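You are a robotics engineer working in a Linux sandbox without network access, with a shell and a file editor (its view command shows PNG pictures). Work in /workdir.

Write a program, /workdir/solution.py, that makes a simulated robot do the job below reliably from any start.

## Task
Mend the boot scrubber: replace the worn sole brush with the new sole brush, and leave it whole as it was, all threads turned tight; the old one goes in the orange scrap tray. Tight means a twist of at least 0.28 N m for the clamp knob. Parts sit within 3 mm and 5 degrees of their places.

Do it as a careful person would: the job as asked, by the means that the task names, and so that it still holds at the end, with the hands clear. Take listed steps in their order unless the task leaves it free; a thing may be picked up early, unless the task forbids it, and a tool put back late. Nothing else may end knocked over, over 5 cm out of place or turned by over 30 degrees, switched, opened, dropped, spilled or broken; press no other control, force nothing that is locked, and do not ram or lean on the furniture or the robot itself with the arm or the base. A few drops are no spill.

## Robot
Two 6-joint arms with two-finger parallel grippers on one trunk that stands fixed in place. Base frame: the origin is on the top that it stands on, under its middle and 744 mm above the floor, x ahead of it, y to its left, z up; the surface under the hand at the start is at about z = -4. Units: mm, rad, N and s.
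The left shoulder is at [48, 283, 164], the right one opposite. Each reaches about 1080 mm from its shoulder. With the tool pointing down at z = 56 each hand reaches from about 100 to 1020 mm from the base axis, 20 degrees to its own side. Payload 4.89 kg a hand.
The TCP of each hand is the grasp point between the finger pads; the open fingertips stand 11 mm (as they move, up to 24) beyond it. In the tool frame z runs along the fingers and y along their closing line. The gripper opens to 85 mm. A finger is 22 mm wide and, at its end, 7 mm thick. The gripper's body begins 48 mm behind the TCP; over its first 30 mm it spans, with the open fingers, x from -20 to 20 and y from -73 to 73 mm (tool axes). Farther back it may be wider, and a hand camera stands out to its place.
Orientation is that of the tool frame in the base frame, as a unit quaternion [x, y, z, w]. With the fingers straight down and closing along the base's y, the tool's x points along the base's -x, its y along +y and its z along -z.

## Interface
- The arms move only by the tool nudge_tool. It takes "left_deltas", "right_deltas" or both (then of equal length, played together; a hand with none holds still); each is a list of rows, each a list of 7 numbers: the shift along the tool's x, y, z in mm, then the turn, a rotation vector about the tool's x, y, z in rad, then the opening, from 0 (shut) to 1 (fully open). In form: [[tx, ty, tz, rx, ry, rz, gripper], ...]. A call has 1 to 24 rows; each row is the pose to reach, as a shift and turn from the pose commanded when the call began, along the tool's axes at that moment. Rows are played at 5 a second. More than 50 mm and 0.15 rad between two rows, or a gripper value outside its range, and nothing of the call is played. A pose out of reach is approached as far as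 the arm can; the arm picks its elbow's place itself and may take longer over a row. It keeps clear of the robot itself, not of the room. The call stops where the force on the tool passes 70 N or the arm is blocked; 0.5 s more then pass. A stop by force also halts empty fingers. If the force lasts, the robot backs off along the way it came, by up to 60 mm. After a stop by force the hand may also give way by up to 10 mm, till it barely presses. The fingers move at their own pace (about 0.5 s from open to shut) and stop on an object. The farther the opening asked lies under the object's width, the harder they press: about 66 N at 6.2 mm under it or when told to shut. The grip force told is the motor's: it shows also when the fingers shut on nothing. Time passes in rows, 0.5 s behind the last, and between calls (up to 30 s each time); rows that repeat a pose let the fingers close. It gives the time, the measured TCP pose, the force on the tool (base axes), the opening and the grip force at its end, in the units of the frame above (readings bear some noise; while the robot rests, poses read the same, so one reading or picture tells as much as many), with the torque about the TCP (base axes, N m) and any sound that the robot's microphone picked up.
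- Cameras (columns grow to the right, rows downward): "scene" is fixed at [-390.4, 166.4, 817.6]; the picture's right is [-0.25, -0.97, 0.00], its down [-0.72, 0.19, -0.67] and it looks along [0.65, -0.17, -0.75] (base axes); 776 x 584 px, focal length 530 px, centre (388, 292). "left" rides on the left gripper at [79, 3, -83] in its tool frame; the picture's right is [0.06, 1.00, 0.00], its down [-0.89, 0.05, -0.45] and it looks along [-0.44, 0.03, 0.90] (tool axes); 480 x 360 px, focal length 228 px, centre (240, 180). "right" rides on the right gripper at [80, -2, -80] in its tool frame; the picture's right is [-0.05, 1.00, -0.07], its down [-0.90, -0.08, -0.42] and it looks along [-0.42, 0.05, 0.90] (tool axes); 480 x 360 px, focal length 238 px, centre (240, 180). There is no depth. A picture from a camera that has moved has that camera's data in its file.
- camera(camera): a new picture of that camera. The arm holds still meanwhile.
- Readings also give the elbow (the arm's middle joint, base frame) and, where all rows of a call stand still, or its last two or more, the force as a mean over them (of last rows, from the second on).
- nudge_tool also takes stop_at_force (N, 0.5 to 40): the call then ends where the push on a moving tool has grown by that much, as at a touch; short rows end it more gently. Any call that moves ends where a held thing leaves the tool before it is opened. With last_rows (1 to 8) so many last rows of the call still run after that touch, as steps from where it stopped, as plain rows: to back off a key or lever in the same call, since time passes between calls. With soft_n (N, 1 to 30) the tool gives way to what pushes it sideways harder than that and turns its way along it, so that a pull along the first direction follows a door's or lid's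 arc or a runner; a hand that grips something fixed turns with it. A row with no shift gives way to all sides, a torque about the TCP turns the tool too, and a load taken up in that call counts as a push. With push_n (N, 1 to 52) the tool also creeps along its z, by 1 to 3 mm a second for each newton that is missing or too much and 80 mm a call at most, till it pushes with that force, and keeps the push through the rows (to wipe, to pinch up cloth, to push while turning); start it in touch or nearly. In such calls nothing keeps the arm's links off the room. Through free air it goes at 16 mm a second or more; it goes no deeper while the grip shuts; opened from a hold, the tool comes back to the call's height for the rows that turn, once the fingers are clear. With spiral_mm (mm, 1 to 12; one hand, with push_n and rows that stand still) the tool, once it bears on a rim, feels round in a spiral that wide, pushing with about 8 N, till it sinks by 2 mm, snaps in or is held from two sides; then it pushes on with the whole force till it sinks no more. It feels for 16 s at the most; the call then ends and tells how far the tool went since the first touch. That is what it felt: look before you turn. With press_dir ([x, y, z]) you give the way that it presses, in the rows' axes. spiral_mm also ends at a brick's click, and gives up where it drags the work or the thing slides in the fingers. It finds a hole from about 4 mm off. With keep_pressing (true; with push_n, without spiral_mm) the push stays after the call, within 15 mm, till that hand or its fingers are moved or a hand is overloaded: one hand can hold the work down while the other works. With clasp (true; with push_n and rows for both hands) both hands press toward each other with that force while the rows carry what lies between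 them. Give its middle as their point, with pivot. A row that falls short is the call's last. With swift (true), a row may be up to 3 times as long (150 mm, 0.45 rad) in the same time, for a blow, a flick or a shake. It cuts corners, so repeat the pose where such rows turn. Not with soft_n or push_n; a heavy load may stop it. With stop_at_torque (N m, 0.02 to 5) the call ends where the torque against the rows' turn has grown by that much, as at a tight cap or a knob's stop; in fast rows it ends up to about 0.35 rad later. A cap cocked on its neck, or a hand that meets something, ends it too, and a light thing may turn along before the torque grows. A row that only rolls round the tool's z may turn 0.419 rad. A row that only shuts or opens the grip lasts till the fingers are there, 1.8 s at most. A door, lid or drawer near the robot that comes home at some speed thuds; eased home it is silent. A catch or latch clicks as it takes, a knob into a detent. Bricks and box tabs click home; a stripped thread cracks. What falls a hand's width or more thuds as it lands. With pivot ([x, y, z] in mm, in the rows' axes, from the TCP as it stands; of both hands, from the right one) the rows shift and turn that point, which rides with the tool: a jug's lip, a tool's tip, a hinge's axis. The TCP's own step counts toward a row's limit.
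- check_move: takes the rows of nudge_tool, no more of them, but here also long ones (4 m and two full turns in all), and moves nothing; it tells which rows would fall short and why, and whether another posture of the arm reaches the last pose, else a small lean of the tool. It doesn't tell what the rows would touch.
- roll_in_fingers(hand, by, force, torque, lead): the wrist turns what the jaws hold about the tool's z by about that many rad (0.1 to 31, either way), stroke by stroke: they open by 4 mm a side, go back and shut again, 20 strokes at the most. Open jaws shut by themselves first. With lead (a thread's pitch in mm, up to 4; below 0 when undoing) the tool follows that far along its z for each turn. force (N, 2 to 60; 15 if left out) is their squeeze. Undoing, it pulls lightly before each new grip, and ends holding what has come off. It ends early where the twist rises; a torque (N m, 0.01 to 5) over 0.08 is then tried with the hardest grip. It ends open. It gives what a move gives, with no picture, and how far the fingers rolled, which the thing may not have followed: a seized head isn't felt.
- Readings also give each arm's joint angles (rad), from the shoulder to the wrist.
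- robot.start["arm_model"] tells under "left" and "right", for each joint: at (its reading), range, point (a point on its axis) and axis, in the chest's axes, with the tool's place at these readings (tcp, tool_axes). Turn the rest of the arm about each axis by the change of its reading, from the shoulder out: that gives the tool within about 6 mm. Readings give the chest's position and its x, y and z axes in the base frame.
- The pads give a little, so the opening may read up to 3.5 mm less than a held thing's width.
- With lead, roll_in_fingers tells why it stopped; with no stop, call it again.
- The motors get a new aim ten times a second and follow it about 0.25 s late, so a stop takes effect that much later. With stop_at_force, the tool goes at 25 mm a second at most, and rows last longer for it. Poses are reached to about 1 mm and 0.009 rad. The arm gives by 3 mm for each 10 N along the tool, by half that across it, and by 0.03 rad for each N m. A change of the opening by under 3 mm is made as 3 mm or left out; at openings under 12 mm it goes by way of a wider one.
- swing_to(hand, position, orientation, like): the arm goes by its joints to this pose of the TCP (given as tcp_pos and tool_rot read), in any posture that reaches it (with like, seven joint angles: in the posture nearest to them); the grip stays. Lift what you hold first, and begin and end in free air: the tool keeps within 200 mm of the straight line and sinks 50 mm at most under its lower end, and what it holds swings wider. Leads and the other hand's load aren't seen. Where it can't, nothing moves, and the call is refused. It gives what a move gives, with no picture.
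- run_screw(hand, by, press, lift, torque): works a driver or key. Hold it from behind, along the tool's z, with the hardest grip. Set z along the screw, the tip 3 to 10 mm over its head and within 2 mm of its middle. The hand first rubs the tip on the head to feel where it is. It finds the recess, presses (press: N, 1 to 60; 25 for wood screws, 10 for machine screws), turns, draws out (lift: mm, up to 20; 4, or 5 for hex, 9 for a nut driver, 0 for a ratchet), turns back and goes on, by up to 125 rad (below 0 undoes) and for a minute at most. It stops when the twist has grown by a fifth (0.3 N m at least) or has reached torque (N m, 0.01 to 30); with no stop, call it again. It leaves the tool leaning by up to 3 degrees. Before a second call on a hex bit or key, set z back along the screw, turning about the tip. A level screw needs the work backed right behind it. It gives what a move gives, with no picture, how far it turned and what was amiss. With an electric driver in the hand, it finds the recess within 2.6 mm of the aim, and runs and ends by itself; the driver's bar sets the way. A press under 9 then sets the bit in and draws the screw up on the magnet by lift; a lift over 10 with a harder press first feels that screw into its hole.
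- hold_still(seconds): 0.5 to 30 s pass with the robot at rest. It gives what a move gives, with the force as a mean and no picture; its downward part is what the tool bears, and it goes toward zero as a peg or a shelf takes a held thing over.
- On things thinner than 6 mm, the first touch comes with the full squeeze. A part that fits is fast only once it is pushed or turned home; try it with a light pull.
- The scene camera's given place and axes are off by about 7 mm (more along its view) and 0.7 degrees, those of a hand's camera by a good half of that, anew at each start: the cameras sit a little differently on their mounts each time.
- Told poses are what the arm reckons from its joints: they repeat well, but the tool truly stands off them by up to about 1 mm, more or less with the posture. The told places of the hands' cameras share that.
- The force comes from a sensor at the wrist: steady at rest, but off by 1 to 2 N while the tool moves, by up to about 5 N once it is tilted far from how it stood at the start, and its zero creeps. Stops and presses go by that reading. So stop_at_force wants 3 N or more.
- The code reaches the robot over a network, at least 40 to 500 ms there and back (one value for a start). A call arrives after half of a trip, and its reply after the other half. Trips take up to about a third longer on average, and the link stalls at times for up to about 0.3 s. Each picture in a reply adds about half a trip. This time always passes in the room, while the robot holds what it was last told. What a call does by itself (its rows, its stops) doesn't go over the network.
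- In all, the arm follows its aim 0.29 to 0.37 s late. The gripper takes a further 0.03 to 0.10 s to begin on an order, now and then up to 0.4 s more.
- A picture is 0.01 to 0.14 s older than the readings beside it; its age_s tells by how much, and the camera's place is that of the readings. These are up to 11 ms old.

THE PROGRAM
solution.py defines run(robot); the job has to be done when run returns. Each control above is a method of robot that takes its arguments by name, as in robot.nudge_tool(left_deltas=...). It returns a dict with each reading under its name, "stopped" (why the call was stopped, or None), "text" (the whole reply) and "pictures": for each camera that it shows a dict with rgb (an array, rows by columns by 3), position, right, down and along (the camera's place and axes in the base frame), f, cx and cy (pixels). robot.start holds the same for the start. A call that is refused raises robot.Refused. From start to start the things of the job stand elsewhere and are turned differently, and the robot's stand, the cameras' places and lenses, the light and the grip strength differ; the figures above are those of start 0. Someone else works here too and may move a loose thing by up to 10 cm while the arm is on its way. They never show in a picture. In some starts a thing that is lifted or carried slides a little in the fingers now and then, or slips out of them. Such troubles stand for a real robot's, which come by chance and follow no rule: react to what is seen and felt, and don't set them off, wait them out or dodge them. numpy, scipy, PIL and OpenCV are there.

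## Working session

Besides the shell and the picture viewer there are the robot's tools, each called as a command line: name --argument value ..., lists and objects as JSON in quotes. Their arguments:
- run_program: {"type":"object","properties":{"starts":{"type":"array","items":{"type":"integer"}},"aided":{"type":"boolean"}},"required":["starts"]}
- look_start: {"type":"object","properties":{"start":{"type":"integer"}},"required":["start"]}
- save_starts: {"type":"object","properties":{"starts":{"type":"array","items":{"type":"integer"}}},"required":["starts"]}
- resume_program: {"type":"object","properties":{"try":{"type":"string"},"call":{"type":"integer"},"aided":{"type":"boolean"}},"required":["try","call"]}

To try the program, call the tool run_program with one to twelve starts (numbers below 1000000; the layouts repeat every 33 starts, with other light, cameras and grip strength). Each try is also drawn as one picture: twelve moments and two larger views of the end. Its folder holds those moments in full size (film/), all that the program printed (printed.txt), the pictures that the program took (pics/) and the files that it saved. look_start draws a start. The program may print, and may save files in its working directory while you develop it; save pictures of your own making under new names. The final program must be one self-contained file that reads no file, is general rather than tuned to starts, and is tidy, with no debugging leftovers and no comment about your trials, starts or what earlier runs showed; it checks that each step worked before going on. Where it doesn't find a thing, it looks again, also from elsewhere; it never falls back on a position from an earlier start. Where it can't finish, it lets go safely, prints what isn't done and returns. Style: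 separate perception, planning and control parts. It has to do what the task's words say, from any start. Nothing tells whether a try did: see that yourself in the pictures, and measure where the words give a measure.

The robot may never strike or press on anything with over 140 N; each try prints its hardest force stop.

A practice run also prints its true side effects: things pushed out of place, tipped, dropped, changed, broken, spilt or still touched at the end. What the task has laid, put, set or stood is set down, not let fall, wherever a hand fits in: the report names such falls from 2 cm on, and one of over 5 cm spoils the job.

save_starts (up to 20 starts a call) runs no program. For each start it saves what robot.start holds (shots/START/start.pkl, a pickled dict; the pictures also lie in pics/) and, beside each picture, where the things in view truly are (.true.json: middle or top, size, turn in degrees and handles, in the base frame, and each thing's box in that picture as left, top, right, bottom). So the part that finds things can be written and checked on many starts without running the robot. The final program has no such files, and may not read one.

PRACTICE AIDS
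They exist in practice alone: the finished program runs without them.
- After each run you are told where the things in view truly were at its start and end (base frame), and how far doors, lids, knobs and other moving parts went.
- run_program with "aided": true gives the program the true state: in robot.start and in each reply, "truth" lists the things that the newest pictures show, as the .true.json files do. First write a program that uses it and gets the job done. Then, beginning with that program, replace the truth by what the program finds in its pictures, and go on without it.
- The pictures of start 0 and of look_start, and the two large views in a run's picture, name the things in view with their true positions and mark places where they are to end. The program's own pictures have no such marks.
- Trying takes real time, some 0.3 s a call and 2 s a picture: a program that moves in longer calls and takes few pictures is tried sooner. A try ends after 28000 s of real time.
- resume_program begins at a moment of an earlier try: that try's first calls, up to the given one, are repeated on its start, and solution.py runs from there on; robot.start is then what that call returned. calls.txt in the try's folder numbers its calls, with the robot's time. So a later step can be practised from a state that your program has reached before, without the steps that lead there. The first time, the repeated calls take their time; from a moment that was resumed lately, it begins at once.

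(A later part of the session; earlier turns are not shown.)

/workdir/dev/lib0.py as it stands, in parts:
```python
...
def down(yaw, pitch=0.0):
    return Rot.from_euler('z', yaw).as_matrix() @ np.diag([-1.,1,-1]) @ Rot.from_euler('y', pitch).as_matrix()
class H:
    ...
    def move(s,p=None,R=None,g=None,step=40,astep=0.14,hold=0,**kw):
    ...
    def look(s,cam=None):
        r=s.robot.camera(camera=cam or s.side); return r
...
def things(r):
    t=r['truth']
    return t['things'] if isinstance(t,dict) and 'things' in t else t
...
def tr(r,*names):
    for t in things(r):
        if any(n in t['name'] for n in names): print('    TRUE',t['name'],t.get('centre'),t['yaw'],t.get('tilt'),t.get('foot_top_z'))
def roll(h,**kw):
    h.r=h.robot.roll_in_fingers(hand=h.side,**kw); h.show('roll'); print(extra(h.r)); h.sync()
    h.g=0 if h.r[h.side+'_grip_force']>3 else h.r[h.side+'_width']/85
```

```bash
cd /workdir; d=$(ls -d runs/* | tail -1); grep -v '^ left\|^ right\|^\[\]' $d/printed.txt | cut -c1-300 | head -32; tail -6 $d/calls.txt
```

```text
PROBE ax 0 off -3 before [-3.5 -0.2] after [-2.8  0.1] z 214.4 [-1.0, 0.1, -4.1] [0.09, 0.06, 0.0] False
PROBE ax 0 off -2 before [-2.1  0.3] after [-2.  0.] z 214.5 [0.0, -0.2, -4.2] [-0.01, 0.0, 0.01] False
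PROBE ax 0 off -1 before [-0.9 -0.1] after [-0.8  0.1] z 214.3 [-0.6, -0.4, -3.7] [0.0, -0.08, 0.01] False
PROBE ax 0 off 1 before [1.3 0.3] after [ 0.5 -0.1] z 214.1 [0.9, 0.0, -3.7] [0.03, -0.21, 0.01] False
PROBE ax 0 off 2 before [2.3 0.3] after [ 1.7 -0.3] z 214.8 [4.0, 0.0, -3.6] [0.03, -0.33, 0.01] False
PROBE ax 0 off 3 before [ 3.2 -0.2] after [ 1.4 -0.1] z 214.7 [3.8, 0.0, -3.3] [-0.04, -0.41, 0.0] False
PROBE ax 1 off -3 before [-0.2 -3.1] after [-0.6 -2.2] z 214.4 [1.8, 2.5, -3.5] [0.23, -0.22, -0.01] False
PROBE ax 1 off -2 before [-0.4 -2.3] after [-0.2 -1.5] z 214.6 [1.8, 1.9, -3.9] [0.13, -0.14, 0.0] False
PROBE ax 1 off 2 before [0. 2.] after [-0.2  1.3] z 214.3 [0.1, -0.6, -4.1] [-0.08, 0.01, 0.01] False
PROBE ax 1 off 3 before [-0.4  3.1] after [-0.5  2.5] z 222.3 [-0.6, -1.8, -3.2] [-0.17, -0.1, 0.01] True
['the right tool went since the first touch: [-2.6, -2.8, -75.3]']
Z [ 253.7 -168.   149.1]
Z [ 253.5 -168.   122.1]
    TRUE scrubber base [282.0, -62.0, 63.0] -105.0 0 [-4.0, 130.0]
    TRUE side brush [256.0, 203.0, 38.0] -105.0 0 [-4.0, 80.0]
    TRUE side brush [258.0, -151.0, 70.0] 75.0 1 [27.0, 113.0]
PROBE ax 0 off -4 before [-3.9 -0.3] after [-4.4  0.1] z 156.9 [0.4, 0.2, 1.1] [-0.01, 0.0, 0.02] True
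PROBE ax 0 off -3 before [-2.9 -0.3] after [-2.2 -0.4] z 155.6 [-0.7, 0.0, 0.4] [0.03, 0.04, 0.0] True
PROBE ax 0 off -2 before [-2.4 -0.8] after [-1.2 -0.4] z 154.7 [-1.7, -0.5, -0.8] [0.07, 0.06, -0.01] True
PROBE ax 0 off -1 before [-1.3  0.7] after [-0.3 -0.4] z 145.1 [-3.3, -1.9, 0.0] [0.22, -0.37, -0.01] True
PROBE ax 0 off 0 before [-0.1  0.2] after [ 0.6 -0.6] z 154.5 [-1.8, -2.4, -0.7] [-0.07, 0.1, 0.0] True
PROBE ax 0 off 1 before [ 1.8 -0.2] after [ 1.3 -1.1] z 144.9 [-0.5, -0.3, 1.1] [-0.06, 0.01, 0.01] True
PROBE ax 0 off 2 before [2.1 0.8] after [2.2 0.1] z 157.0 [-0.9, -0.8, 0.4] [0.0, -0.02, -0.02] True
PROBE ax 0 off 3 before [ 3.3 -0.2] after [ 3.  -0.6] z 155.4 [-0.2, -1.0, 0.3] [-0.01, 0.05, 0.0] True
PROBE ax 0 off 4 before [ 4. -0.] after [ 3.6 -0.2] z 155.9 [0.1, -1.2, 0.5] [-0.01, 0.0, 0.0] True
Z [ 253.3 -167.4  156.9]
    TRUE clamp knob [330.0, 330.0, 9.0] -110.0 0 [-4.0, 22.0]
    TRUE clamp knob [253.0, -168.0, 143.0] 13.0 0 [130.0, 156.0]
roll right t 836.3 pos [252.9, -168.1, 154.1] err [-0.4 -0.7 -2.8] [ 0.003 -0.001 -0.173] F [0.0, -0.3, 0.7] T [0.03, 0.0, -0.01] w 0.0 68.1 the grip shut on nothing
['fingers rolled: 3.316', 'strokes: 2', 'stopped: the grip shut on nothing']
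    TRUE scrubber base [279.0, -63.0, 63.0] -106.0 0 [-4.0, 130.0]
    TRUE side brush [256.0, 203.0, 38.0] -105.0 0 [-4.0, 80.0]
348 808.8 s nudge_tool
349 809.8 s nudge_tool
350 812.8 s nudge_tool
351 814.2 s nudge_tool
352 814.4 s camera
353 836.3 s roll_in_fingers
```

```bash
cd /workdir
python3 - <<'E'
s=open('dev/e4.py').read()
s=s[:s.index('def run')]+'''
def kn(r):
    for t in things(r):
        if t['name']=='clamp knob' and t['centre'][1]<0: print('   KNOB',t['centre'],t['yaw'],t['tilt'],t['foot_top_z'])
def run(robot):
    L=H(robot,'left'); R=H(robot,'right')
    y=np.radians(-15); Q=down(y)
    R.move(push_n=8,spiral_mm=4); kn(R.look())
    R.move(R=R.R@Rot.from_euler('z',3).as_matrix(),push_n=6,astep=0.3); kn(R.r)
    p=R.p.copy(); R.move(p+[0,0,6],stop_at_force=8); kn(R.r); R.move(p)
    for i in range(5):
        roll(R,by=31,force=30,lead=1.25,torque=0.6); kn(R.r)
        if R.r['stopped']: break
    R.move(g=0,hold=3); kn(R.r)
    for i in range(8):
        R.move(R=R.R@Rot.from_euler('z',0.04).as_matrix(),hold=2); kn(R.r)
    tr(R.r,'side','base')
'''
open('dev/e5.py','w').write(s)
E
cat dev/lib0.py dev/e5.py > solution.py
```

```text
(no output)
```

resume_program --try "014_start1" --call 351 --aided true

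```text
start 1: the program ran to its end; ended at 981 s after 16 calls; force stops 0; side effects: bs knob1 is still touched; picture: runs/015_start1/film.png
truly, at the start (base frame, mm): scrubber base middle [283.0, -62.0, 63.0], turned -105.0 degrees; new sole brush middle [320.0, -336.0, 17.0], turned -8.0 degrees; scraper frame middle [283.0, -62.0, 42.0], turned -105.0 degrees; side brush middle [306.0, 27.0, 69.0], turned -105.0 degrees; side brush middle [260.0, -150.0, 69.0], turned 75.0 degrees; clamp knob middle [311.0, 45.0, 125.0], turned 71.0 degrees; clamp knob middle [255.0, -169.0, 125.0], turned 100.0 degrees; worn sole brush middle [283.0, -62.0, 30.0], turned -105.0 degrees; orange scrap tray top [468.0, 198.0, 0.0], turned -92.0 degrees; scrubber leaflet middle [617.0, -165.0, 135.0], turned -94.0 degrees; scrap tray middle [468.0, 198.0, 13.0], turned -92.0 degrees
truly, at the end (base frame, mm): scrubber base middle [279.0, -63.0, 63.0], turned -106.0 degrees; new sole brush middle [320.0, -336.0, 17.0], turned -8.0 degrees; scraper frame middle [278.0, -64.0, 42.0], turned -106.0 degrees; side brush middle [256.0, 203.0, 38.0], turned -105.0 degrees; side brush middle [253.0, -152.0, 69.0], turned 74.0 degrees; clamp knob middle [330.0, 330.0, 9.0], turned -110.0 degrees; clamp knob middle [249.0, -169.0, 124.0], turned -148.0 degrees; worn sole brush middle [279.0, -63.0, 30.0], turned -106.0 degrees; orange scrap tray top [468.0, 198.0, 0.0], turned -92.0 degrees; scrubber leaflet middle [617.0, -165.0, 135.0], turned -94.0 degrees; scrap tray middle [468.0, 198.0, 13.0], turned -92.0 degrees
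169.3, 141.6] err [-0.4  0.4 -2.7] [-0.014  0.001 -0.335] F [0.0, -0.1, 0.2] T [0.03, 0.01, 0.0] w 59.9 0.1 
['fingers rolled: 16.057', 'strokes: 6']
   KNOB [249.0, -169.0, 127.0] 2.0 0 [114.0, 140.0]
roll right t 967.4 pos [249.5, -169.9, 139.2] err [ 0.4 -0.6 -2.4] [0.025 0.018 1.689] F [0.1, -0.5, 0.3] T [0.08, 0.02, 0.0] w 59.9 0.1 the twist at the wrist rose to the torque asked for
['fingers rolled: 14.696', 'strokes: 7', 'stopped: the twist at the wrist rose to the torque asked for']
   KNOB [249.0, -169.0, 124.0] -142.0 0 [111.0, 137.0]
 right t 969.4 pos [249.4, -169.9, 139.3] err [-0.1  0.   0.1] [ 0.002 -0.002 -0.   ] F [-0.9, -4.6, 0.5] T [1.55, -0.47, 0.07] w 40.7 84.7 
   KNOB [249.0, -169.0, 124.0] -142.0 0 [111.0, 137.0]
 right t 970.8 pos [249.4, -169.9, 139.1] err [-0.1  0.  -0.1] [ 0.003 -0.005  0.015] F [2.0, 0.9, 0.2] T [0.13, 0.08, 0.78] w 40.7 85.0 
   KNOB [249.0, -169.0, 124.0] -143.0 0 [111.0, 137.0]
 right t 972.2 pos [249.3, -169.9, 138.9] err [-0.2  0.  -0.3] [ 0.003 -0.005  0.014] F [-2.1, -3.6, 2.4] T [0.65, -0.38, 0.09] w 40.7 84.6 
   KNOB [249.0, -169.0, 124.0] -144.0 0 [111.0, 137.0]
 right t 973.6 pos [249.1, -169.8, 138.8] err [-0.4  0.1 -0.4] [-0.001 -0.006  0.017] F [-3.5, -4.7, 0.5] T [1.04, -0.67, -0.05] w 40.7 84.9 
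   KNOB [249.0, -169.0, 124.0] -146.0 0 [111.0, 137.0]
 right t 975.0 pos [248.8, -169.7, 138.6] err [-0.7  0.2 -0.6] [ 0.002 -0.003  0.015] F [-3.4, -5.3, 2.0] T [0.85, -0.49, 0.06] w 40.7 84.7 
   KNOB [249.0, -169.0, 124.0] -147.0 0 [111.0, 137.0]
 right t 976.4 pos [248.7, -169.7, 138.6] err [-0.8  0.2 -0.6] [ 0.006 -0.004  0.02 ] F [1.0, 6.5, 0.0] T [-0.8, 0.53, 0.88] w 40.3 84.7 
   KNOB [249.0, -169.0, 124.0] -147.0 0 [111.0, 137.0]
 right t 977.8 pos [248.9, -169.8, 138.6] err [-0.6  0.1 -0.6] [ 0.005 -0.001  0.018] F [-0.7, 2.5, 0.3] T [0.56, -0.16, 0.94] w 40.3 84.5 
   KNOB [249.0, -169.0, 124.0] -148.0 0 [111.0, 137.0]
 right t 979.2 pos [248.7, -169.7, 138.7] err [-0.8  0.2 -0.5] [ 0.005 -0.003  0.014] F [0.6, 0.1, -1.5] T [0.92, -0.39, 0.49] w 40.0 84.8 
   KNOB [249.0, -169.0, 124.0] -148.0 0 [111.0, 137.0]
 right t 980.6 pos [248.9, -169.8, 138.8] err [-0.6  0.1 -0.4] [ 0.005 -0.002  0.015] F [-1.6, 4.2, 0.2] T [-0.81, 0.71, 0.54] w 39.6 84.9 
   KNOB [249.0, -169.0, 124.0] -148.0 0 [111.0, 137.0]
    TRUE scrubber base [279.0, -63.0, 63.0] -106.0 0 [-4.0, 130.0]
    TRUE side brush [256.0, 203.0, 38.0] -105.0 0 [-4.0, 80.0]
    TRUE side brush [253.0, -152.0, 69.0] 74.0 0 [27.0, 111.0]
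```

```bash
cd /workdir; d=$(ls -d runs/* | tail -1); cat $d/printed.txt | cut -c1-250 | head -16
```

```text
 right t 820.3 pos [249.7, -169.0, 144.9] err [ -3.6  -1.6 -11.7] [-0.003  0.     0.   ] F [-4.8, -0.8, 0.1] T [0.18, -0.3, 0.03] w 40.7 83.6 stopped in row 1 (right hand): it sank and bears again, or i
['the right tool went since the first touch: [-3.4, -1.3, -11.9]', 'stopped in row 1 (right hand): it sank and bears again, or is held from two sides; the commanded pose is now the measured one']
   KNOB [249.0, -169.0, 131.0] 13.0 0 [118.0, 144.0]
 right t 823.3 pos [249.5, -169.7, 144.3] err [-0.2 -0.7 -0.6] [ 0.001 -0.002  0.001] F [-2.4, -3.5, 3.2] T [-0.06, 0.12, 0.03] w 40.7 84.0 
[]
   KNOB [249.0, -169.0, 130.0] -159.0 0 [118.0, 143.0]
 right t 824.5 pos [249.5, -169.8, 144.3] err [ 0.  -0.1 -6. ] [ 0.    -0.    -0.001] F [-0.7, -0.7, -0.7] T [-0.04, 0.06, -0.03] w 40.7 83.2 stopped in row 1 (right hand): the force on the tool changed
[]
   KNOB [249.0, -169.0, 130.0] -159.0 0 [118.0, 143.0]
 right t 825.5 pos [249.5, -169.7, 144.3] err [0. 0. 0.] [-0.001  0.002 -0.   ] F [-4.3, -5.0, 1.6] T [0.33, -0.22, -0.05] w 40.7 83.4 
roll right t 891.4 pos [249.1, -169.3, 141.6] err [-0.4  0.4 -2.7] [-0.014  0.001 -0.335] F [0.0, -0.1, 0.2] T [0.03, 0.01, 0.0] w 59.9 0.1 
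['fingers rolled: 16.057', 'strokes: 6']
   KNOB [249.0, -169.0, 127.0] 2.0 0 [114.0, 140.0]
roll right t 967.4 pos [249.5, -169.9, 139.2] err [ 0.4 -0.6 -2.4] [0.025 0.018 1.689] F [0.1, -0.5, 0.3] T [0.08, 0.02, 0.0] w 59.9 0.1 the twist at the wrist rose to the torque asked for
['fingers rolled: 14.696', 'strokes: 7', 'stopped: the twist at the wrist rose to the torque asked for']
   KNOB [249.0, -169.0, 124.0] -142.0 0 [111.0, 137.0]
```

```bash
cd /workdir
grep -n roll runs/015_start1/calls.txt | tail -2
python3 - <<'E'
s=open('dev/e5.py').read()
s=s[:s.index('def run')]+'''
def run(robot):
    L=H(robot,'left'); R=H(robot,'right')
    R.look()
    yaw=np.arctan2(-R.R[1,0],-R.R[0,0])
    R.move([249.2,-169.5,139],down(yaw+1.5))
    roll(R,by=11.5,force=30,lead=1.25); kn(R.r)
    yaw=np.arctan2(-R.R[1,0],-R.R[0,0]); print(yaw)
    R.move([249.2,-169.5,137],down(0)); R.move(R=down(2))
    R.move(g=37.5/85,hold=3); print(R.r['text'])
    for i in range(45):
        R.move(R=R.R@Rot.from_euler('z',0.5 if i<4 else 0.07).as_matrix(),hold=4); kn(R.r); print('MEAN',{k:v for k,v in R.r.items() if 'mean' in k and 'right' in k})
        if i>22: break
    r=robot.hold_still(seconds=1); print(r['text'])
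    R.move(g=0.7,hold=3); kn(R.r)
'''
open('dev/e5.py','w').write(s)
E
cat dev/lib0.py dev/e5.py > solution.py
```

```text
357:357 891.4 s roll_in_fingers
358:358 967.4 s roll_in_fingers
```

resume_program --try "015_start1" --call 357 --aided true

```text
start 1: the program ran to its end; ended at 1009 s after 32 calls; force stops 0; side effects: the hand isn't clear of bs knob1; picture: runs/016_start1/film.png
truly, at the start (base frame, mm): scrubber base middle [283.0, -62.0, 63.0], turned -105.0 degrees; new sole brush middle [320.0, -336.0, 17.0], turned -8.0 degrees; scraper frame middle [283.0, -62.0, 42.0], turned -105.0 degrees; side brush middle [306.0, 27.0, 69.0], turned -105.0 degrees; side brush middle [260.0, -150.0, 69.0], turned 75.0 degrees; clamp knob middle [311.0, 45.0, 125.0], turned 71.0 degrees; clamp knob middle [255.0, -169.0, 125.0], turned 100.0 degrees; worn sole brush middle [283.0, -62.0, 30.0], turned -105.0 degrees; orange scrap tray top [468.0, 198.0, 0.0], turned -92.0 degrees; scrubber leaflet middle [617.0, -165.0, 135.0], turned -94.0 degrees; scrap tray middle [468.0, 198.0, 13.0], turned -92.0 degrees
truly, at the end (base frame, mm): scrubber base middle [279.0, -63.0, 63.0], turned -106.0 degrees; new sole brush middle [320.0, -336.0, 17.0], turned -8.0 degrees; scraper frame middle [278.0, -64.0, 42.0], turned -106.0 degrees; side brush middle [256.0, 203.0, 38.0], turned -105.0 degrees; side brush middle [254.0, -152.0, 69.0], turned 74.0 degrees; clamp knob middle [330.0, 330.0, 9.0], turned -110.0 degrees; clamp knob middle [249.0, -169.0, 124.0], turned -125.0 degrees; worn sole brush middle [279.0, -63.0, 30.0], turned -106.0 degrees; orange scrap tray top [468.0, 198.0, 0.0], turned -92.0 degrees; scrubber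 leaflet middle [617.0, -165.0, 135.0], turned -94.0 degrees; scrap tray middle [468.0, 198.0, 13.0], turned -92.0 degrees
49.0, -169.0, 124.0] -107.0 0 [111.0, 137.0]
MEAN {'right_mean force': [0.42, -0.14, -2.9]}
 right t 995.2 pos [249.1, -169.6, 136.1] err [-0.1 -0.1 -0.9] [-0.002  0.001  0.003] F [-0.9, -1.1, -2.1] T [0.31, -0.22, 0.02] w 40.3 13.5 
   KNOB [249.0, -169.0, 124.0] -111.0 0 [111.0, 137.0]
MEAN {'right_mean force': [0.49, 0.04, -2.96]}
 right t 997.0 pos [249.1, -169.6, 136.2] err [-0.1 -0.1 -0.8] [-0.002  0.001  0.003] F [-0.5, -0.4, -2.1] T [0.15, -0.21, 0.13] w 40.3 13.2 
   KNOB [249.0, -169.0, 124.0] -114.0 0 [111.0, 137.0]
MEAN {'right_mean force': [0.51, 0.06, -2.8]}
 right t 998.8 pos [249.1, -169.6, 136.3] err [-0.1 -0.1 -0.7] [-0.001 -0.002  0.006] F [1.6, 0.4, 0.0] T [-0.14, 0.3, 0.1] w 40.0 13.0 
   KNOB [249.0, -169.0, 124.0] -118.0 0 [111.0, 137.0]
MEAN {'right_mean force': [0.54, -0.34, 0.12]}
 right t 1000.6 pos [249.0, -169.5, 136.6] err [-0.2  0.  -0.4] [-0.001 -0.002  0.007] F [-1.6, -1.3, 0.3] T [0.27, -0.47, 0.24] w 39.6 21.0 
   KNOB [249.0, -169.0, 124.0] -118.0 0 [111.0, 137.0]
MEAN {'right_mean force': [0.42, 0.0, 0.22]}
 right t 1002.4 pos [249.0, -169.5, 136.6] err [-0.2  0.  -0.4] [-0.003 -0.     0.01 ] F [-1.7, -1.7, 0.8] T [0.3, -0.55, 0.2] w 39.6 20.7 
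   KNOB [249.0, -169.0, 124.0] -122.0 0 [111.0, 137.0]
MEAN {'right_mean force': [0.42, -0.34, 0.27]}
 right t 1004.2 pos [249.0, -169.5, 136.6] err [-0.2  0.  -0.4] [-0.003 -0.     0.011] F [2.9, 0.8, -0.3] T [-0.14, 0.54, 0.34] w 39.6 21.2 
   KNOB [249.0, -169.0, 124.0] -125.0 0 [111.0, 137.0]
MEAN {'right_mean force': [0.68, -0.42, 0.34]}
t: 1005.8
left_tcp_pos: [401.5, 400.5, 399.5]
left_tool_rot: [-0.001, 1.0, 0.001, -0.002]
left_force: [0.2, -0.7, -0.4]
left_mean force: [-0.02, -0.87, -0.27]
left_torque: [0.12, 0.04, 0.02]
left_width: 77.0
left_grip_force: 0.1
left_joint angles: [-0.344, -0.403, 0.0, 1.751, 1.346, 1.574, -0.342]
left_elbow: [-94.9, 357.2, 554.7]
right_tcp_pos: [249.0, -169.5, 136.7]
right_tool_rot: [0.642, 0.767, 0.0, 0.001]
right_force: [1.9, 0.6, 0.0]
right_mean force: [0.68, -0.27, 0.27]
right_torque: [-0.05, 0.23, 0.17]
right_width: 39.6
right_grip_force: 21.0
right_joint angles: [0.485, -0.401, 0.0, 2.438, 2.037, 1.573, 1.88]
right_elbow: [-89.9, -491.0, 555.2]
chest position: [0.1, -0.1, 163.9]
chest axes: [[1.0, 0.0, 0.0], [0.0, 1.0, 0.0], [0.0, 0.0, 1.0]]
 right t 1008.5 pos [249.0, -169.6, 136.6] err [-0.2 -0.1 -0.4] [-0.001 -0.002 -0.002] F [-0.1, -0.5, 0.8] T [0.1, -0.01, -0.01] w 59.6 0.0 
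   KNOB [249.0, -169.0, 124.0] -125.0 0 [111.0, 137.0]
```

```bash
cd /workdir; d=$(ls -d runs/* | tail -1); cat $d/printed.txt | grep '^ right\|KNOB\|^roll' | sed 's/.*err//; s/KNOB.*\] \(-*[0-9.]*\) 0.*/K \1/' | paste - - | cut -c1-250 | head -50
```

```text
 [ 0.  -0.5 -0.1] [ 0.001 -0.004 -0.001] F [-0.3, -0.2, 0.2] T [0.03, -0.04, -0.01] w 59.9 0.0 	 [ 0.1  0.1 -1.1] [ 0.005 -0.013  1.07 ] F [-0.4, -0.2, 0.3] T [0.05, -0.06, 0.01] w 58.8 0.0 
   K 64.0	 [ 0.   0.2 -0.2] [ 0.    -0.006  0.004] F [0.3, -0.1, 0.3] T [0.04, 0.04, -0.01] w 58.8 0.1 
 [-0.2  0.4 -0.6] [ 0.002 -0.001  0.001] F [-0.2, 0.2, 0.3] T [-0.02, -0.03, 0.0] w 58.8 0.1 	 [-0.3  0.3 -0.3] [ 0.002 -0.001  0.001] F [-0.8, -0.4, 1.4] T [0.04, -0.05, -0.02] w 40.3 13.3 
 [-0.2  0.3 -0.4] [ 0.001 -0.001  0.003] F [0.2, -0.3, 0.5] T [0.04, -0.01, 0.01] w 40.3 13.6 	   K 35.0
 [-0.2  0.3 -0.5] [ 0.001 -0.002 -0.001] F [-0.1, -0.3, -0.1] T [0.06, -0.01, 0.02] w 40.3 14.0 	   K 7.0
 [-0.2  0.3 -0.6] [-0.001 -0.002  0.003] F [-0.1, -0.3, 0.1] T [0.04, -0.03, 0.01] w 40.3 13.5 	   K -22.0
 [-0.1  0.  -0.8] [-0.002 -0.002  0.002] F [0.2, -0.5, 0.5] T [0.1, 0.02, 0.01] w 40.3 13.6 	   K -51.0
 [-0.1  0.  -0.8] [-0.002 -0.002 -0.   ] F [0.0, -0.6, 0.6] T [0.11, 0.01, 0.03] w 40.3 13.6 	   K -55.0
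 [-0.1  0.  -0.8] [-0.002 -0.002 -0.   ] F [-0.1, -0.3, 0.4] T [0.05, -0.02, 0.02] w 40.3 13.6 	   K -59.0
 [-0.1  0.  -0.8] [-0.002 -0.002 -0.   ] F [0.5, -0.3, 0.4] T [0.05, 0.04, 0.02] w 40.3 13.8 	   K -63.0
 [-0.1  0.  -0.8] [-0.002 -0.002 -0.001] F [0.3, -0.3, 0.5] T [0.04, 0.03, 0.02] w 40.3 13.4 	   K -67.0
 [-0.1  0.  -0.8] [-0.002 -0.002  0.   ] F [0.0, -0.1, 1.1] T [0.01, 0.0, 0.02] w 40.3 13.3 	   K -71.0
 [-0.1 -0.1 -0.8] [-0.002 -0.002  0.001] F [0.5, -0.4, 0.4] T [0.08, 0.07, 0.02] w 40.3 13.7 	   K -75.0
 [-0.1 -0.1 -0.9] [-0.002 -0.001 -0.001] F [0.4, -0.4, 0.4] T [0.09, 0.01, 0.04] w 40.3 13.1 	   K -79.0
 [-0.1 -0.1 -0.9] [-0.002 -0.001  0.001] F [0.6, 0.0, -3.1] T [0.07, 0.02, 0.02] w 40.3 12.9 	   K -83.0
 [-0.1 -0.1 -0.9] [-0.003 -0.001  0.002] F [0.7, 0.0, -2.9] T [0.06, 0.05, 0.03] w 40.3 13.7 	   K -87.0
 [-0.1 -0.1 -0.9] [-0.003 -0.001 -0.   ] F [0.5, 0.2, -3.3] T [0.03, 0.02, 0.04] w 40.3 13.6 	   K -91.0
 [-0.1 -0.1 -0.9] [-0.002  0.001  0.001] F [0.3, 0.4, -3.0] T [0.01, -0.02, 0.02] w 40.3 13.4 	   K -95.0
 [-0.1 -0.1 -0.9] [-0.002  0.001 -0.001] F [0.5, 0.0, -2.7] T [0.06, -0.01, 0.02] w 40.3 13.2 	   K -99.0
 [-0.1 -0.1 -0.9] [-0.002  0.001  0.001] F [0.8, 0.0, -2.4] T [0.05, 0.04, 0.02] w 40.3 13.2 	   K -103.0
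 [-0.1 -0.1 -0.9] [-0.001 -0.002 -0.001] F [0.2, 0.1, -2.9] T [0.04, -0.04, 0.03] w 40.3 13.4 	   K -107.0
 [-0.1 -0.1 -0.9] [-0.002  0.001  0.003] F [-0.9, -1.1, -2.1] T [0.31, -0.22, 0.02] w 40.3 13.5 	   K -111.0
 [-0.1 -0.1 -0.8] [-0.002  0.001  0.003] F [-0.5, -0.4, -2.1] T [0.15, -0.21, 0.13] w 40.3 13.2 	   K -114.0
 [-0.1 -0.1 -0.7] [-0.001 -0.002  0.006] F [1.6, 0.4, 0.0] T [-0.14, 0.3, 0.1] w 40.0 13.0 	   K -118.0
 [-0.2  0.  -0.4] [-0.001 -0.002  0.007] F [-1.6, -1.3, 0.3] T [0.27, -0.47, 0.24] w 39.6 21.0 	   K -118.0
 [-0.2  0.  -0.4] [-0.003 -0.     0.01 ] F [-1.7, -1.7, 0.8] T [0.3, -0.55, 0.2] w 39.6 20.7 	   K -122.0
 [-0.2  0.  -0.4] [-0.003 -0.     0.011] F [2.9, 0.8, -0.3] T [-0.14, 0.54, 0.34] w 39.6 21.2 	   K -125.0
 [-0.2 -0.1 -0.4] [-0.001 -0.002 -0.002] F [-0.1, -0.5, 0.8] T [0.1, -0.01, -0.01] w 59.6 0.0 	   K -125.0
```

```bash
cd /workdir
mkdir -p src; cat > src/a_geometry.py <<'E'
"""Mend the boot scrubber: swap its worn sole brush for the new one.

The file has four parts: geometry (shapes of the parts), perception (what the
hand cameras show), planning (reach, clearance, grasps, parking) and control
(moves, skills and the job).  Units are mm, rad and N; poses are 4 x 4 matrices.
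"""
import itertools
from dataclasses import dataclass, field

import cv2
import numpy as np
from scipy import ndimage
from scipy.spatial.transform import Rotation

# =============================================================================
# Geometry
# =============================================================================

SIDES = ("left", "right")
X, Y, Z = np.eye(3)
FULL_OPENING = 85.0


class Trouble(Exception):
    """A step did not work out."""


def pose(position=(0, 0, 0), rotation=None):
    result = np.eye(4)
    result[:3, 3] = position
    if rotation is not None:
        result[:3, :3] = rotation
    return result


def turn(vector):
    return Rotation.from_rotvec(vector).as_matrix()


def flat_pose(x, y, z, yaw):
    return pose((x, y, z), turn(yaw * Z))


def pointing_down(yaw, pitch=0.0):
    """Tool axes with the fingers down; a positive pitch brings the camera over them."""
    return turn(yaw * Z) @ np.diag([-1.0, 1.0, -1.0]) @ turn(pitch * Y)


def inverse(frame):
    return pose(-frame[:3, :3].T @ frame[:3, 3], frame[:3, :3].T)


def apply(frame, points):
    return np.asarray(points, float) @ frame[:3, :3].T + frame[:3, 3]


def shifted(frame, offset):
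    return pose(frame[:3, 3] + offset, frame[:3, :3])


def yaw_of(frame):
    return float(np.arctan2(frame[1, 0], frame[0, 0]))


def tilt_of(frame):
    return float(np.arccos(np.clip(frame[2, 2], -1, 1)))


def step_between(first, second):
    """Shift and rotation vector from one pose to another, in the first one's axes."""
    step = inverse(first) @ second
    return step[:3, 3], Rotation.from_matrix(step[:3, :3]).as_rotvec()


def gap_between(first, second):
    """Distance and angle between two poses."""
    return tuple(float(np.linalg.norm(part)) for part in step_between(first, second))


def straight_line(first, second, stride, twist=0.13):
    """Evenly spaced poses after the first up to the second."""
    shift, spin = step_between(first, second)
    count = int(max(1, np.ceil(np.linalg.norm(shift) / stride), np.ceil(np.linalg.norm(spin) / twist)))
    return [first @ pose(shift * k / count, turn(spin * k / count)) for k in range(1, count + 1)]


def unit(vectors):
    return vectors / np.maximum(np.linalg.norm(vectors, axis=-1, keepdims=True), 1e-9)


def wrapped(angle, period=2 * np.pi):
    return (angle + period / 2) % period - period / 2


def fingertip_reach(opening):
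    """How far the fingertips stand beyond the TCP: they swing outward as they shut."""
    return np.sqrt(57.0 ** 2 - (opening / 2 - 6.2) ** 2) - 33.0


@dataclass
class Box:
    frame: np.ndarray
    half: np.ndarray

    @staticmethod
    def spanning(xs, ys, zs):
        spans = np.array([xs, ys, zs], float)
        return Box(pose(spans.mean(1)), np.abs(spans[:, 1] - spans[:, 0]) / 2)

    def placed(self, frame, scale=1.0):
        return Box(frame @ pose(self.frame[:3, 3] * scale, self.frame[:3, :3]), self.half * scale)

    def grown(self, margin):
        return Box(self.frame, self.half + margin)

    def local(self, points):
        return (points - self.frame[:3, 3]) @ self.frame[:3, :3]

    def corners(self):
        return apply(self.frame, np.array(list(itertools.product((-1, 1), repeat=3))) * self.half)

    def lattice(self, spacing):
        """Points spread over the box's surface."""
        axes = [np.linspace(-h, h, max(2, int(np.ceil(2 * h / spacing)) + 1)) for h in self.half]
        points = np.stack(np.meshgrid(*axes), -1).reshape(-1, 3)
        return apply(self.frame, points[(np.abs(points) > self.half - 1e-6).any(1)])

    def distance(self, points):
        excess = np.abs(self.local(points)) - self.half
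        return np.linalg.norm(np.maximum(excess, 0), axis=-1) + np.minimum(excess.max(-1), 0)

    def hides(self, eye, points):
        """Which of the points lie behind or inside the box, seen from the eye."""
        origin = self.local(eye)
        rays = self.local(points) - origin
        rays = np.where(np.abs(rays) < 1e-9, 1e-9, rays)
        low, high = (-self.half - origin) / rays, (self.half - origin) / rays
        enter, leave = np.minimum(low, high).max(-1), np.maximum(low, high).min(-1)
        return (enter < leave) & (leave > 0) & (enter < 1)

E
cat > src/d_kinematics.py <<'E'

# =============================================================================
# Planning
# =============================================================================

def hand_spheres(opening):
    """The gripper and its camera as spheres (x, y, z, radius) in the tool frame."""
    tip, half = fingertip_reach(opening), opening / 2
    spheres = [(0, 0, -125, 41), (0, 0, -92, 40), (0, 0, -68, 21),
               (55, 0, -115, 20), (84, -9, -92, 24), (84, 9, -92, 24)]
    for sign in (-1, 1):
        spheres += [(x, sign * (half + 3.5), tip - back, 4) for x in (-7, 7) for back in (4, 13, 22)]
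        spheres += [(0, sign * (half + 11), tip - 36, 13), (0, sign * (half + 16), tip - 54, 17),
                    (0, sign * 30, -68, 21), (0, sign * 54, -72, 20)]
    return np.array(spheres, float)


def mast_spheres():
    """The post that stands between the two arms."""
    spheres = [(0, 0, 20, 62), (0, 0, 70, 52)] + [(x, 0, 125, 36) for x in (-85, -45, 0, 42)]
    spheres += [(-10 - 0.27 * (z - 130), 0, z, 28) for z in range(160, 1000, 35)]
    return np.array(spheres, float)


class Kinematics:
    """One arm in its elbow-up posture.

    A posture is (heading, shoulder, elbow, wrist slope, lean, roll).  Between
    two postures with the tool upright, a straight line keeps it upright.
    """
    LIMIT_MARGIN = 0.11

    def __init__(self, model, chest):
        points = np.array(model["point"], float) + chest
        across = np.array(model["axis"][1], float)

        def in_plane(vector):
            return float(np.linalg.norm(vector - across * (vector @ across)))

        self.base = points[0]
        self.sign = np.sign(self.base[1])
        self.upper = in_plane(points[3] - points[1])
        self.fore = in_plane(points[4] - points[3])
        self.offset = abs((points[5] - points[0]) @ across)
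        self.wrist = abs((points[6] - points[5]) @ np.array(model["axis"][5]))
        self.hand = abs((np.array(model["tcp"]) + chest - points[5]) @ np.array(model["axis"][6]))
        self.limits = np.array(model["range"], float)[[0, 1, 3, 4, 6]] + [self.LIMIT_MARGIN, -self.LIMIT_MARGIN]

    def _axes(self, heading):
        zero = np.zeros_like(heading)
        return (np.stack([np.cos(heading), np.sin(heading), zero], -1),
                self.sign * np.stack([np.sin(heading), -np.cos(heading), zero], -1))

    def solve(self, tools):
        """Postures for an array of tool poses, and which of them are in reach."""
        tools = np.asarray(tools).reshape(-1, 4, 4)
        along = tools[:, :3, 2]
        centre = tools[:, :3, 3] - self.hand * along - self.base
        radius = np.maximum(np.hypot(centre[:, 0], centre[:, 1]), 1e-6)
        heading = wrapped(np.arctan2(centre[:, 1], centre[:, 0])
                          + self.sign * np.arcsin(np.minimum(self.offset / radius, 1)))
        ahead, inward = self._axes(heading)
        slope = np.arctan2((along * ahead).sum(1), -along[:, 2])
        lean = np.arcsin(np.clip((along * inward).sum(1), -1, 1))
        out = (centre * ahead).sum(1) - self.wrist * np.cos(slope)
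        up = centre[:, 2] - self.wrist * np.sin(slope)
        cosine = (out ** 2 + up ** 2 - self.upper ** 2 - self.fore ** 2) / (2 * self.upper * self.fore)
        elbow = np.arccos(np.clip(cosine, -1, 1))
        shoulder = np.arctan2(out, up) - np.arctan2(self.fore * np.sin(elbow), self.upper + self.fore * np.cos(elbow))
        link = ahead * np.cos(slope)[:, None] + Z * np.sin(slope)[:, None]
        roll = np.arctan2((link * tools[:, :3, 1]).sum(1), -(link * tools[:, :3, 0]).sum(1))
        joints = np.stack([heading, shoulder, elbow, shoulder + elbow + slope, roll], -1)
        reached = ((joints >= self.limits[:, 0]) & (joints <= self.limits[:, 1])).all(1)
        reached &= (radius > self.offset + 20) & (np.abs(lean) < 1.2) & (elbow > 0.3)
        return np.stack([heading, shoulder, elbow, slope, lean, roll], -1), reached

    def _chain(self, postures):
        heading, shoulder, elbow, slope, lean, roll = (a[:, None] for a in np.reshape(postures, (-1, 6)).T)
        ahead, inward = self._axes(heading[:, 0])
        knee = self.base + self.upper * (ahead * np.sin(shoulder) + Z * np.cos(shoulder))
        wrist = knee + self.fore * (ahead * np.sin(shoulder + elbow) + Z * np.cos(shoulder + elbow))
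        link = ahead * np.cos(slope) + Z * np.sin(slope)
        centre = wrist + self.offset * inward + self.wrist * link
        along = (ahead * np.sin(slope) - Z * np.cos(slope)) * np.cos(lean) + inward * np.sin(lean)
        x_axis = -link * np.cos(roll) - np.cross(along, link) * np.sin(roll)
        tools = np.tile(np.eye(4), (len(ahead), 1, 1))
        tools[:, :3] = np.stack([x_axis, np.cross(along, x_axis), along, centre + self.hand * along], -1)
        return inward, knee, wrist, centre, tools

    def tools(self, postures):
        return self._chain(postures)[-1]

    def spheres(self, postures):
        """The arm's links as spheres: an array of postures by spheres by (x, y, z, radius)."""
        inward, knee, wrist, centre, tools = self._chain(postures)
        base, along = self.base + 0 * knee, tools[:, :3, 2]
        links = [(base - 130 * Z, base, 3, 72), (base + 50 * inward, base + 155 * inward, 3, 64),
                 (base + 138 * inward, knee + 138 * inward, 9, 54), (knee + 25 * inward, knee + 150 * inward, 3, 62),
                 (knee + 7 * inward, wrist + 7 * inward, 10, 43), (wrist - 13 * inward, wrist + 90 * inward, 3, 45),
                 (wrist + self.offset * inward, centre, 3, 47), (centre - 20 * along, centre + 85 * along, 4, 43)]
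        balls = [np.concatenate([start + (end - start) * t, np.full((len(knee), 1), radius)], 1)
                 for start, end, count, radius in links for t in np.linspace(0, 1, count)]
        return np.stack(balls, 1)

E
cat > dev/t_kin.py <<'E'
import pickle
exec(open('src/a_geometry.py').read()); exec(open('src/d_kinematics.py').read())
ims=[]
for s in (4,9,6,12):
    d=pickle.load(open(f'shots/{s}/start.pkl','rb')); p=d['pictures']['scene']; im=p['rgb'].copy()
    S=[mast_spheres()]
    for side in SIDES:
        k=Kinematics(d['arm_model'][side],np.array(d['chest position']))
        T=pose(d[side+'_tcp_pos'],Rotation.from_quat(d[side+'_tool_rot']).as_matrix())
        q,ok=k.solve(T); print(np.round(q,3),ok,d[side+'_joint angles'],np.abs(k.tools(q)[0]-T).max())
        h=hand_spheres(85); h[:,:3]=apply(T,h[:,:3]); S+=[k.spheres(q)[0],h]
    for b in np.concatenate(S):
        v=b[:3]-p['position']; z=v@p['along']
        if z>100: cv2.circle(im,(int(p['cx']+p['f']*(v@p['right'])/z),int(p['cy']+p['f']*(v@p['down'])/z)),int(p['f']*b[3]/z),(255,0,0),1)
    ims.append(im)
print(vars(k))
cv2.imwrite('view/a.png',np.vstack([np.hstack(ims[:2]),np.hstack(ims[2:])])[...,::-1])
M=[]
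for s in range(33):
    d=pickle.load(open(f'shots/{s}/start.pkl','rb'))
    for side in SIDES:
        p=d['pictures'][side];T=pose(d[side+'_tcp_pos'],Rotation.from_quat(d[side+'_tool_rot']).as_matrix())
        M.append([*apply(inverse(T),p['position']),*(T[:3,:3].T@p['along']),(T[:3,:3].T@p['right'])[0],p['f'],*p['rgb'].shape])
np.set_printoptions(suppress=True,precision=2); print(np.min(M,0),np.max(M,0))
E
python3 dev/t_kin.py
```

```text
[[ 0.158  0.072  1.412 -0.     0.002  0.158]] [ True] [-0.159, 0.072, 0.0, 1.412, 1.484, 1.569, -0.159] 5.684341886080802e-14
[[ 0.111 -0.055  1.715  0.     0.     0.113]] [ True] [0.11, -0.056, 0.0, 1.716, 1.662, 1.571, 0.112] 5.684341886080802e-14
[[-0.187  0.019  1.496  0.     0.    -0.185]] [ True] [0.187, 0.017, 0.0, 1.496, 1.515, 1.571, 0.185] 1.1368683772161603e-13
[[ 0.083 -0.079  1.52   0.     0.     0.083]] [ True] [0.082, -0.079, 0.0, 1.52, 1.44, 1.571, 0.082] 5.684341886080802e-14
[[-5.330e-01  4.060e-01  1.158e+00 -2.000e-03  1.000e-03 -5.330e-01]] [ True] [0.532, 0.405, 0.0, 1.159, 1.564, 1.571, 0.532] 1.1368683772161603e-13
[[-0.642 -0.31   1.71   0.     0.    -0.642]] [ True] [-0.642, -0.311, 0.0, 1.71, 1.4, 1.571, -0.642] 1.1368683772161603e-13
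[[-5.050e-01  3.730e-01  1.165e+00 -2.000e-03  1.000e-03 -5.070e-01]] [ True] [0.506, 0.374, 0.0, 1.166, 1.538, 1.571, 0.506] 1.1368683772161603e-13
[[-0.598 -0.099  1.776  0.     0.    -0.598]] [ True] [-0.599, -0.099, 0.0, 1.775, 1.676, 1.571, -0.597] 5.684341886080802e-14
{'base': array([  60. , -420. ,  164.1]), 'sign': np.float64(-1.0), 'upper': 425.0798431277813, 'fore': 391.98837860063975, 'offset': np.float64(134.02390999999997), 'wrist': np.float64(99.97017), 'hand': np.float64(241.98611), 'limits': array([[-2.85706,  2.85706],
       [-1.54806,  1.84477],
       [ 0.14491,  2.75234],
       [-1.04192,  4.65475],
       [-2.94433,  2.94433]])}
[ 73.44  -6.95 -84.3   -0.51  -0.07   0.86  -0.1  205.6  360.   480.
   3.  ] [ 85.58   6.16 -77.    -0.35   0.07   0.94   0.1  261.2  360.   480.
   3.  ]
```

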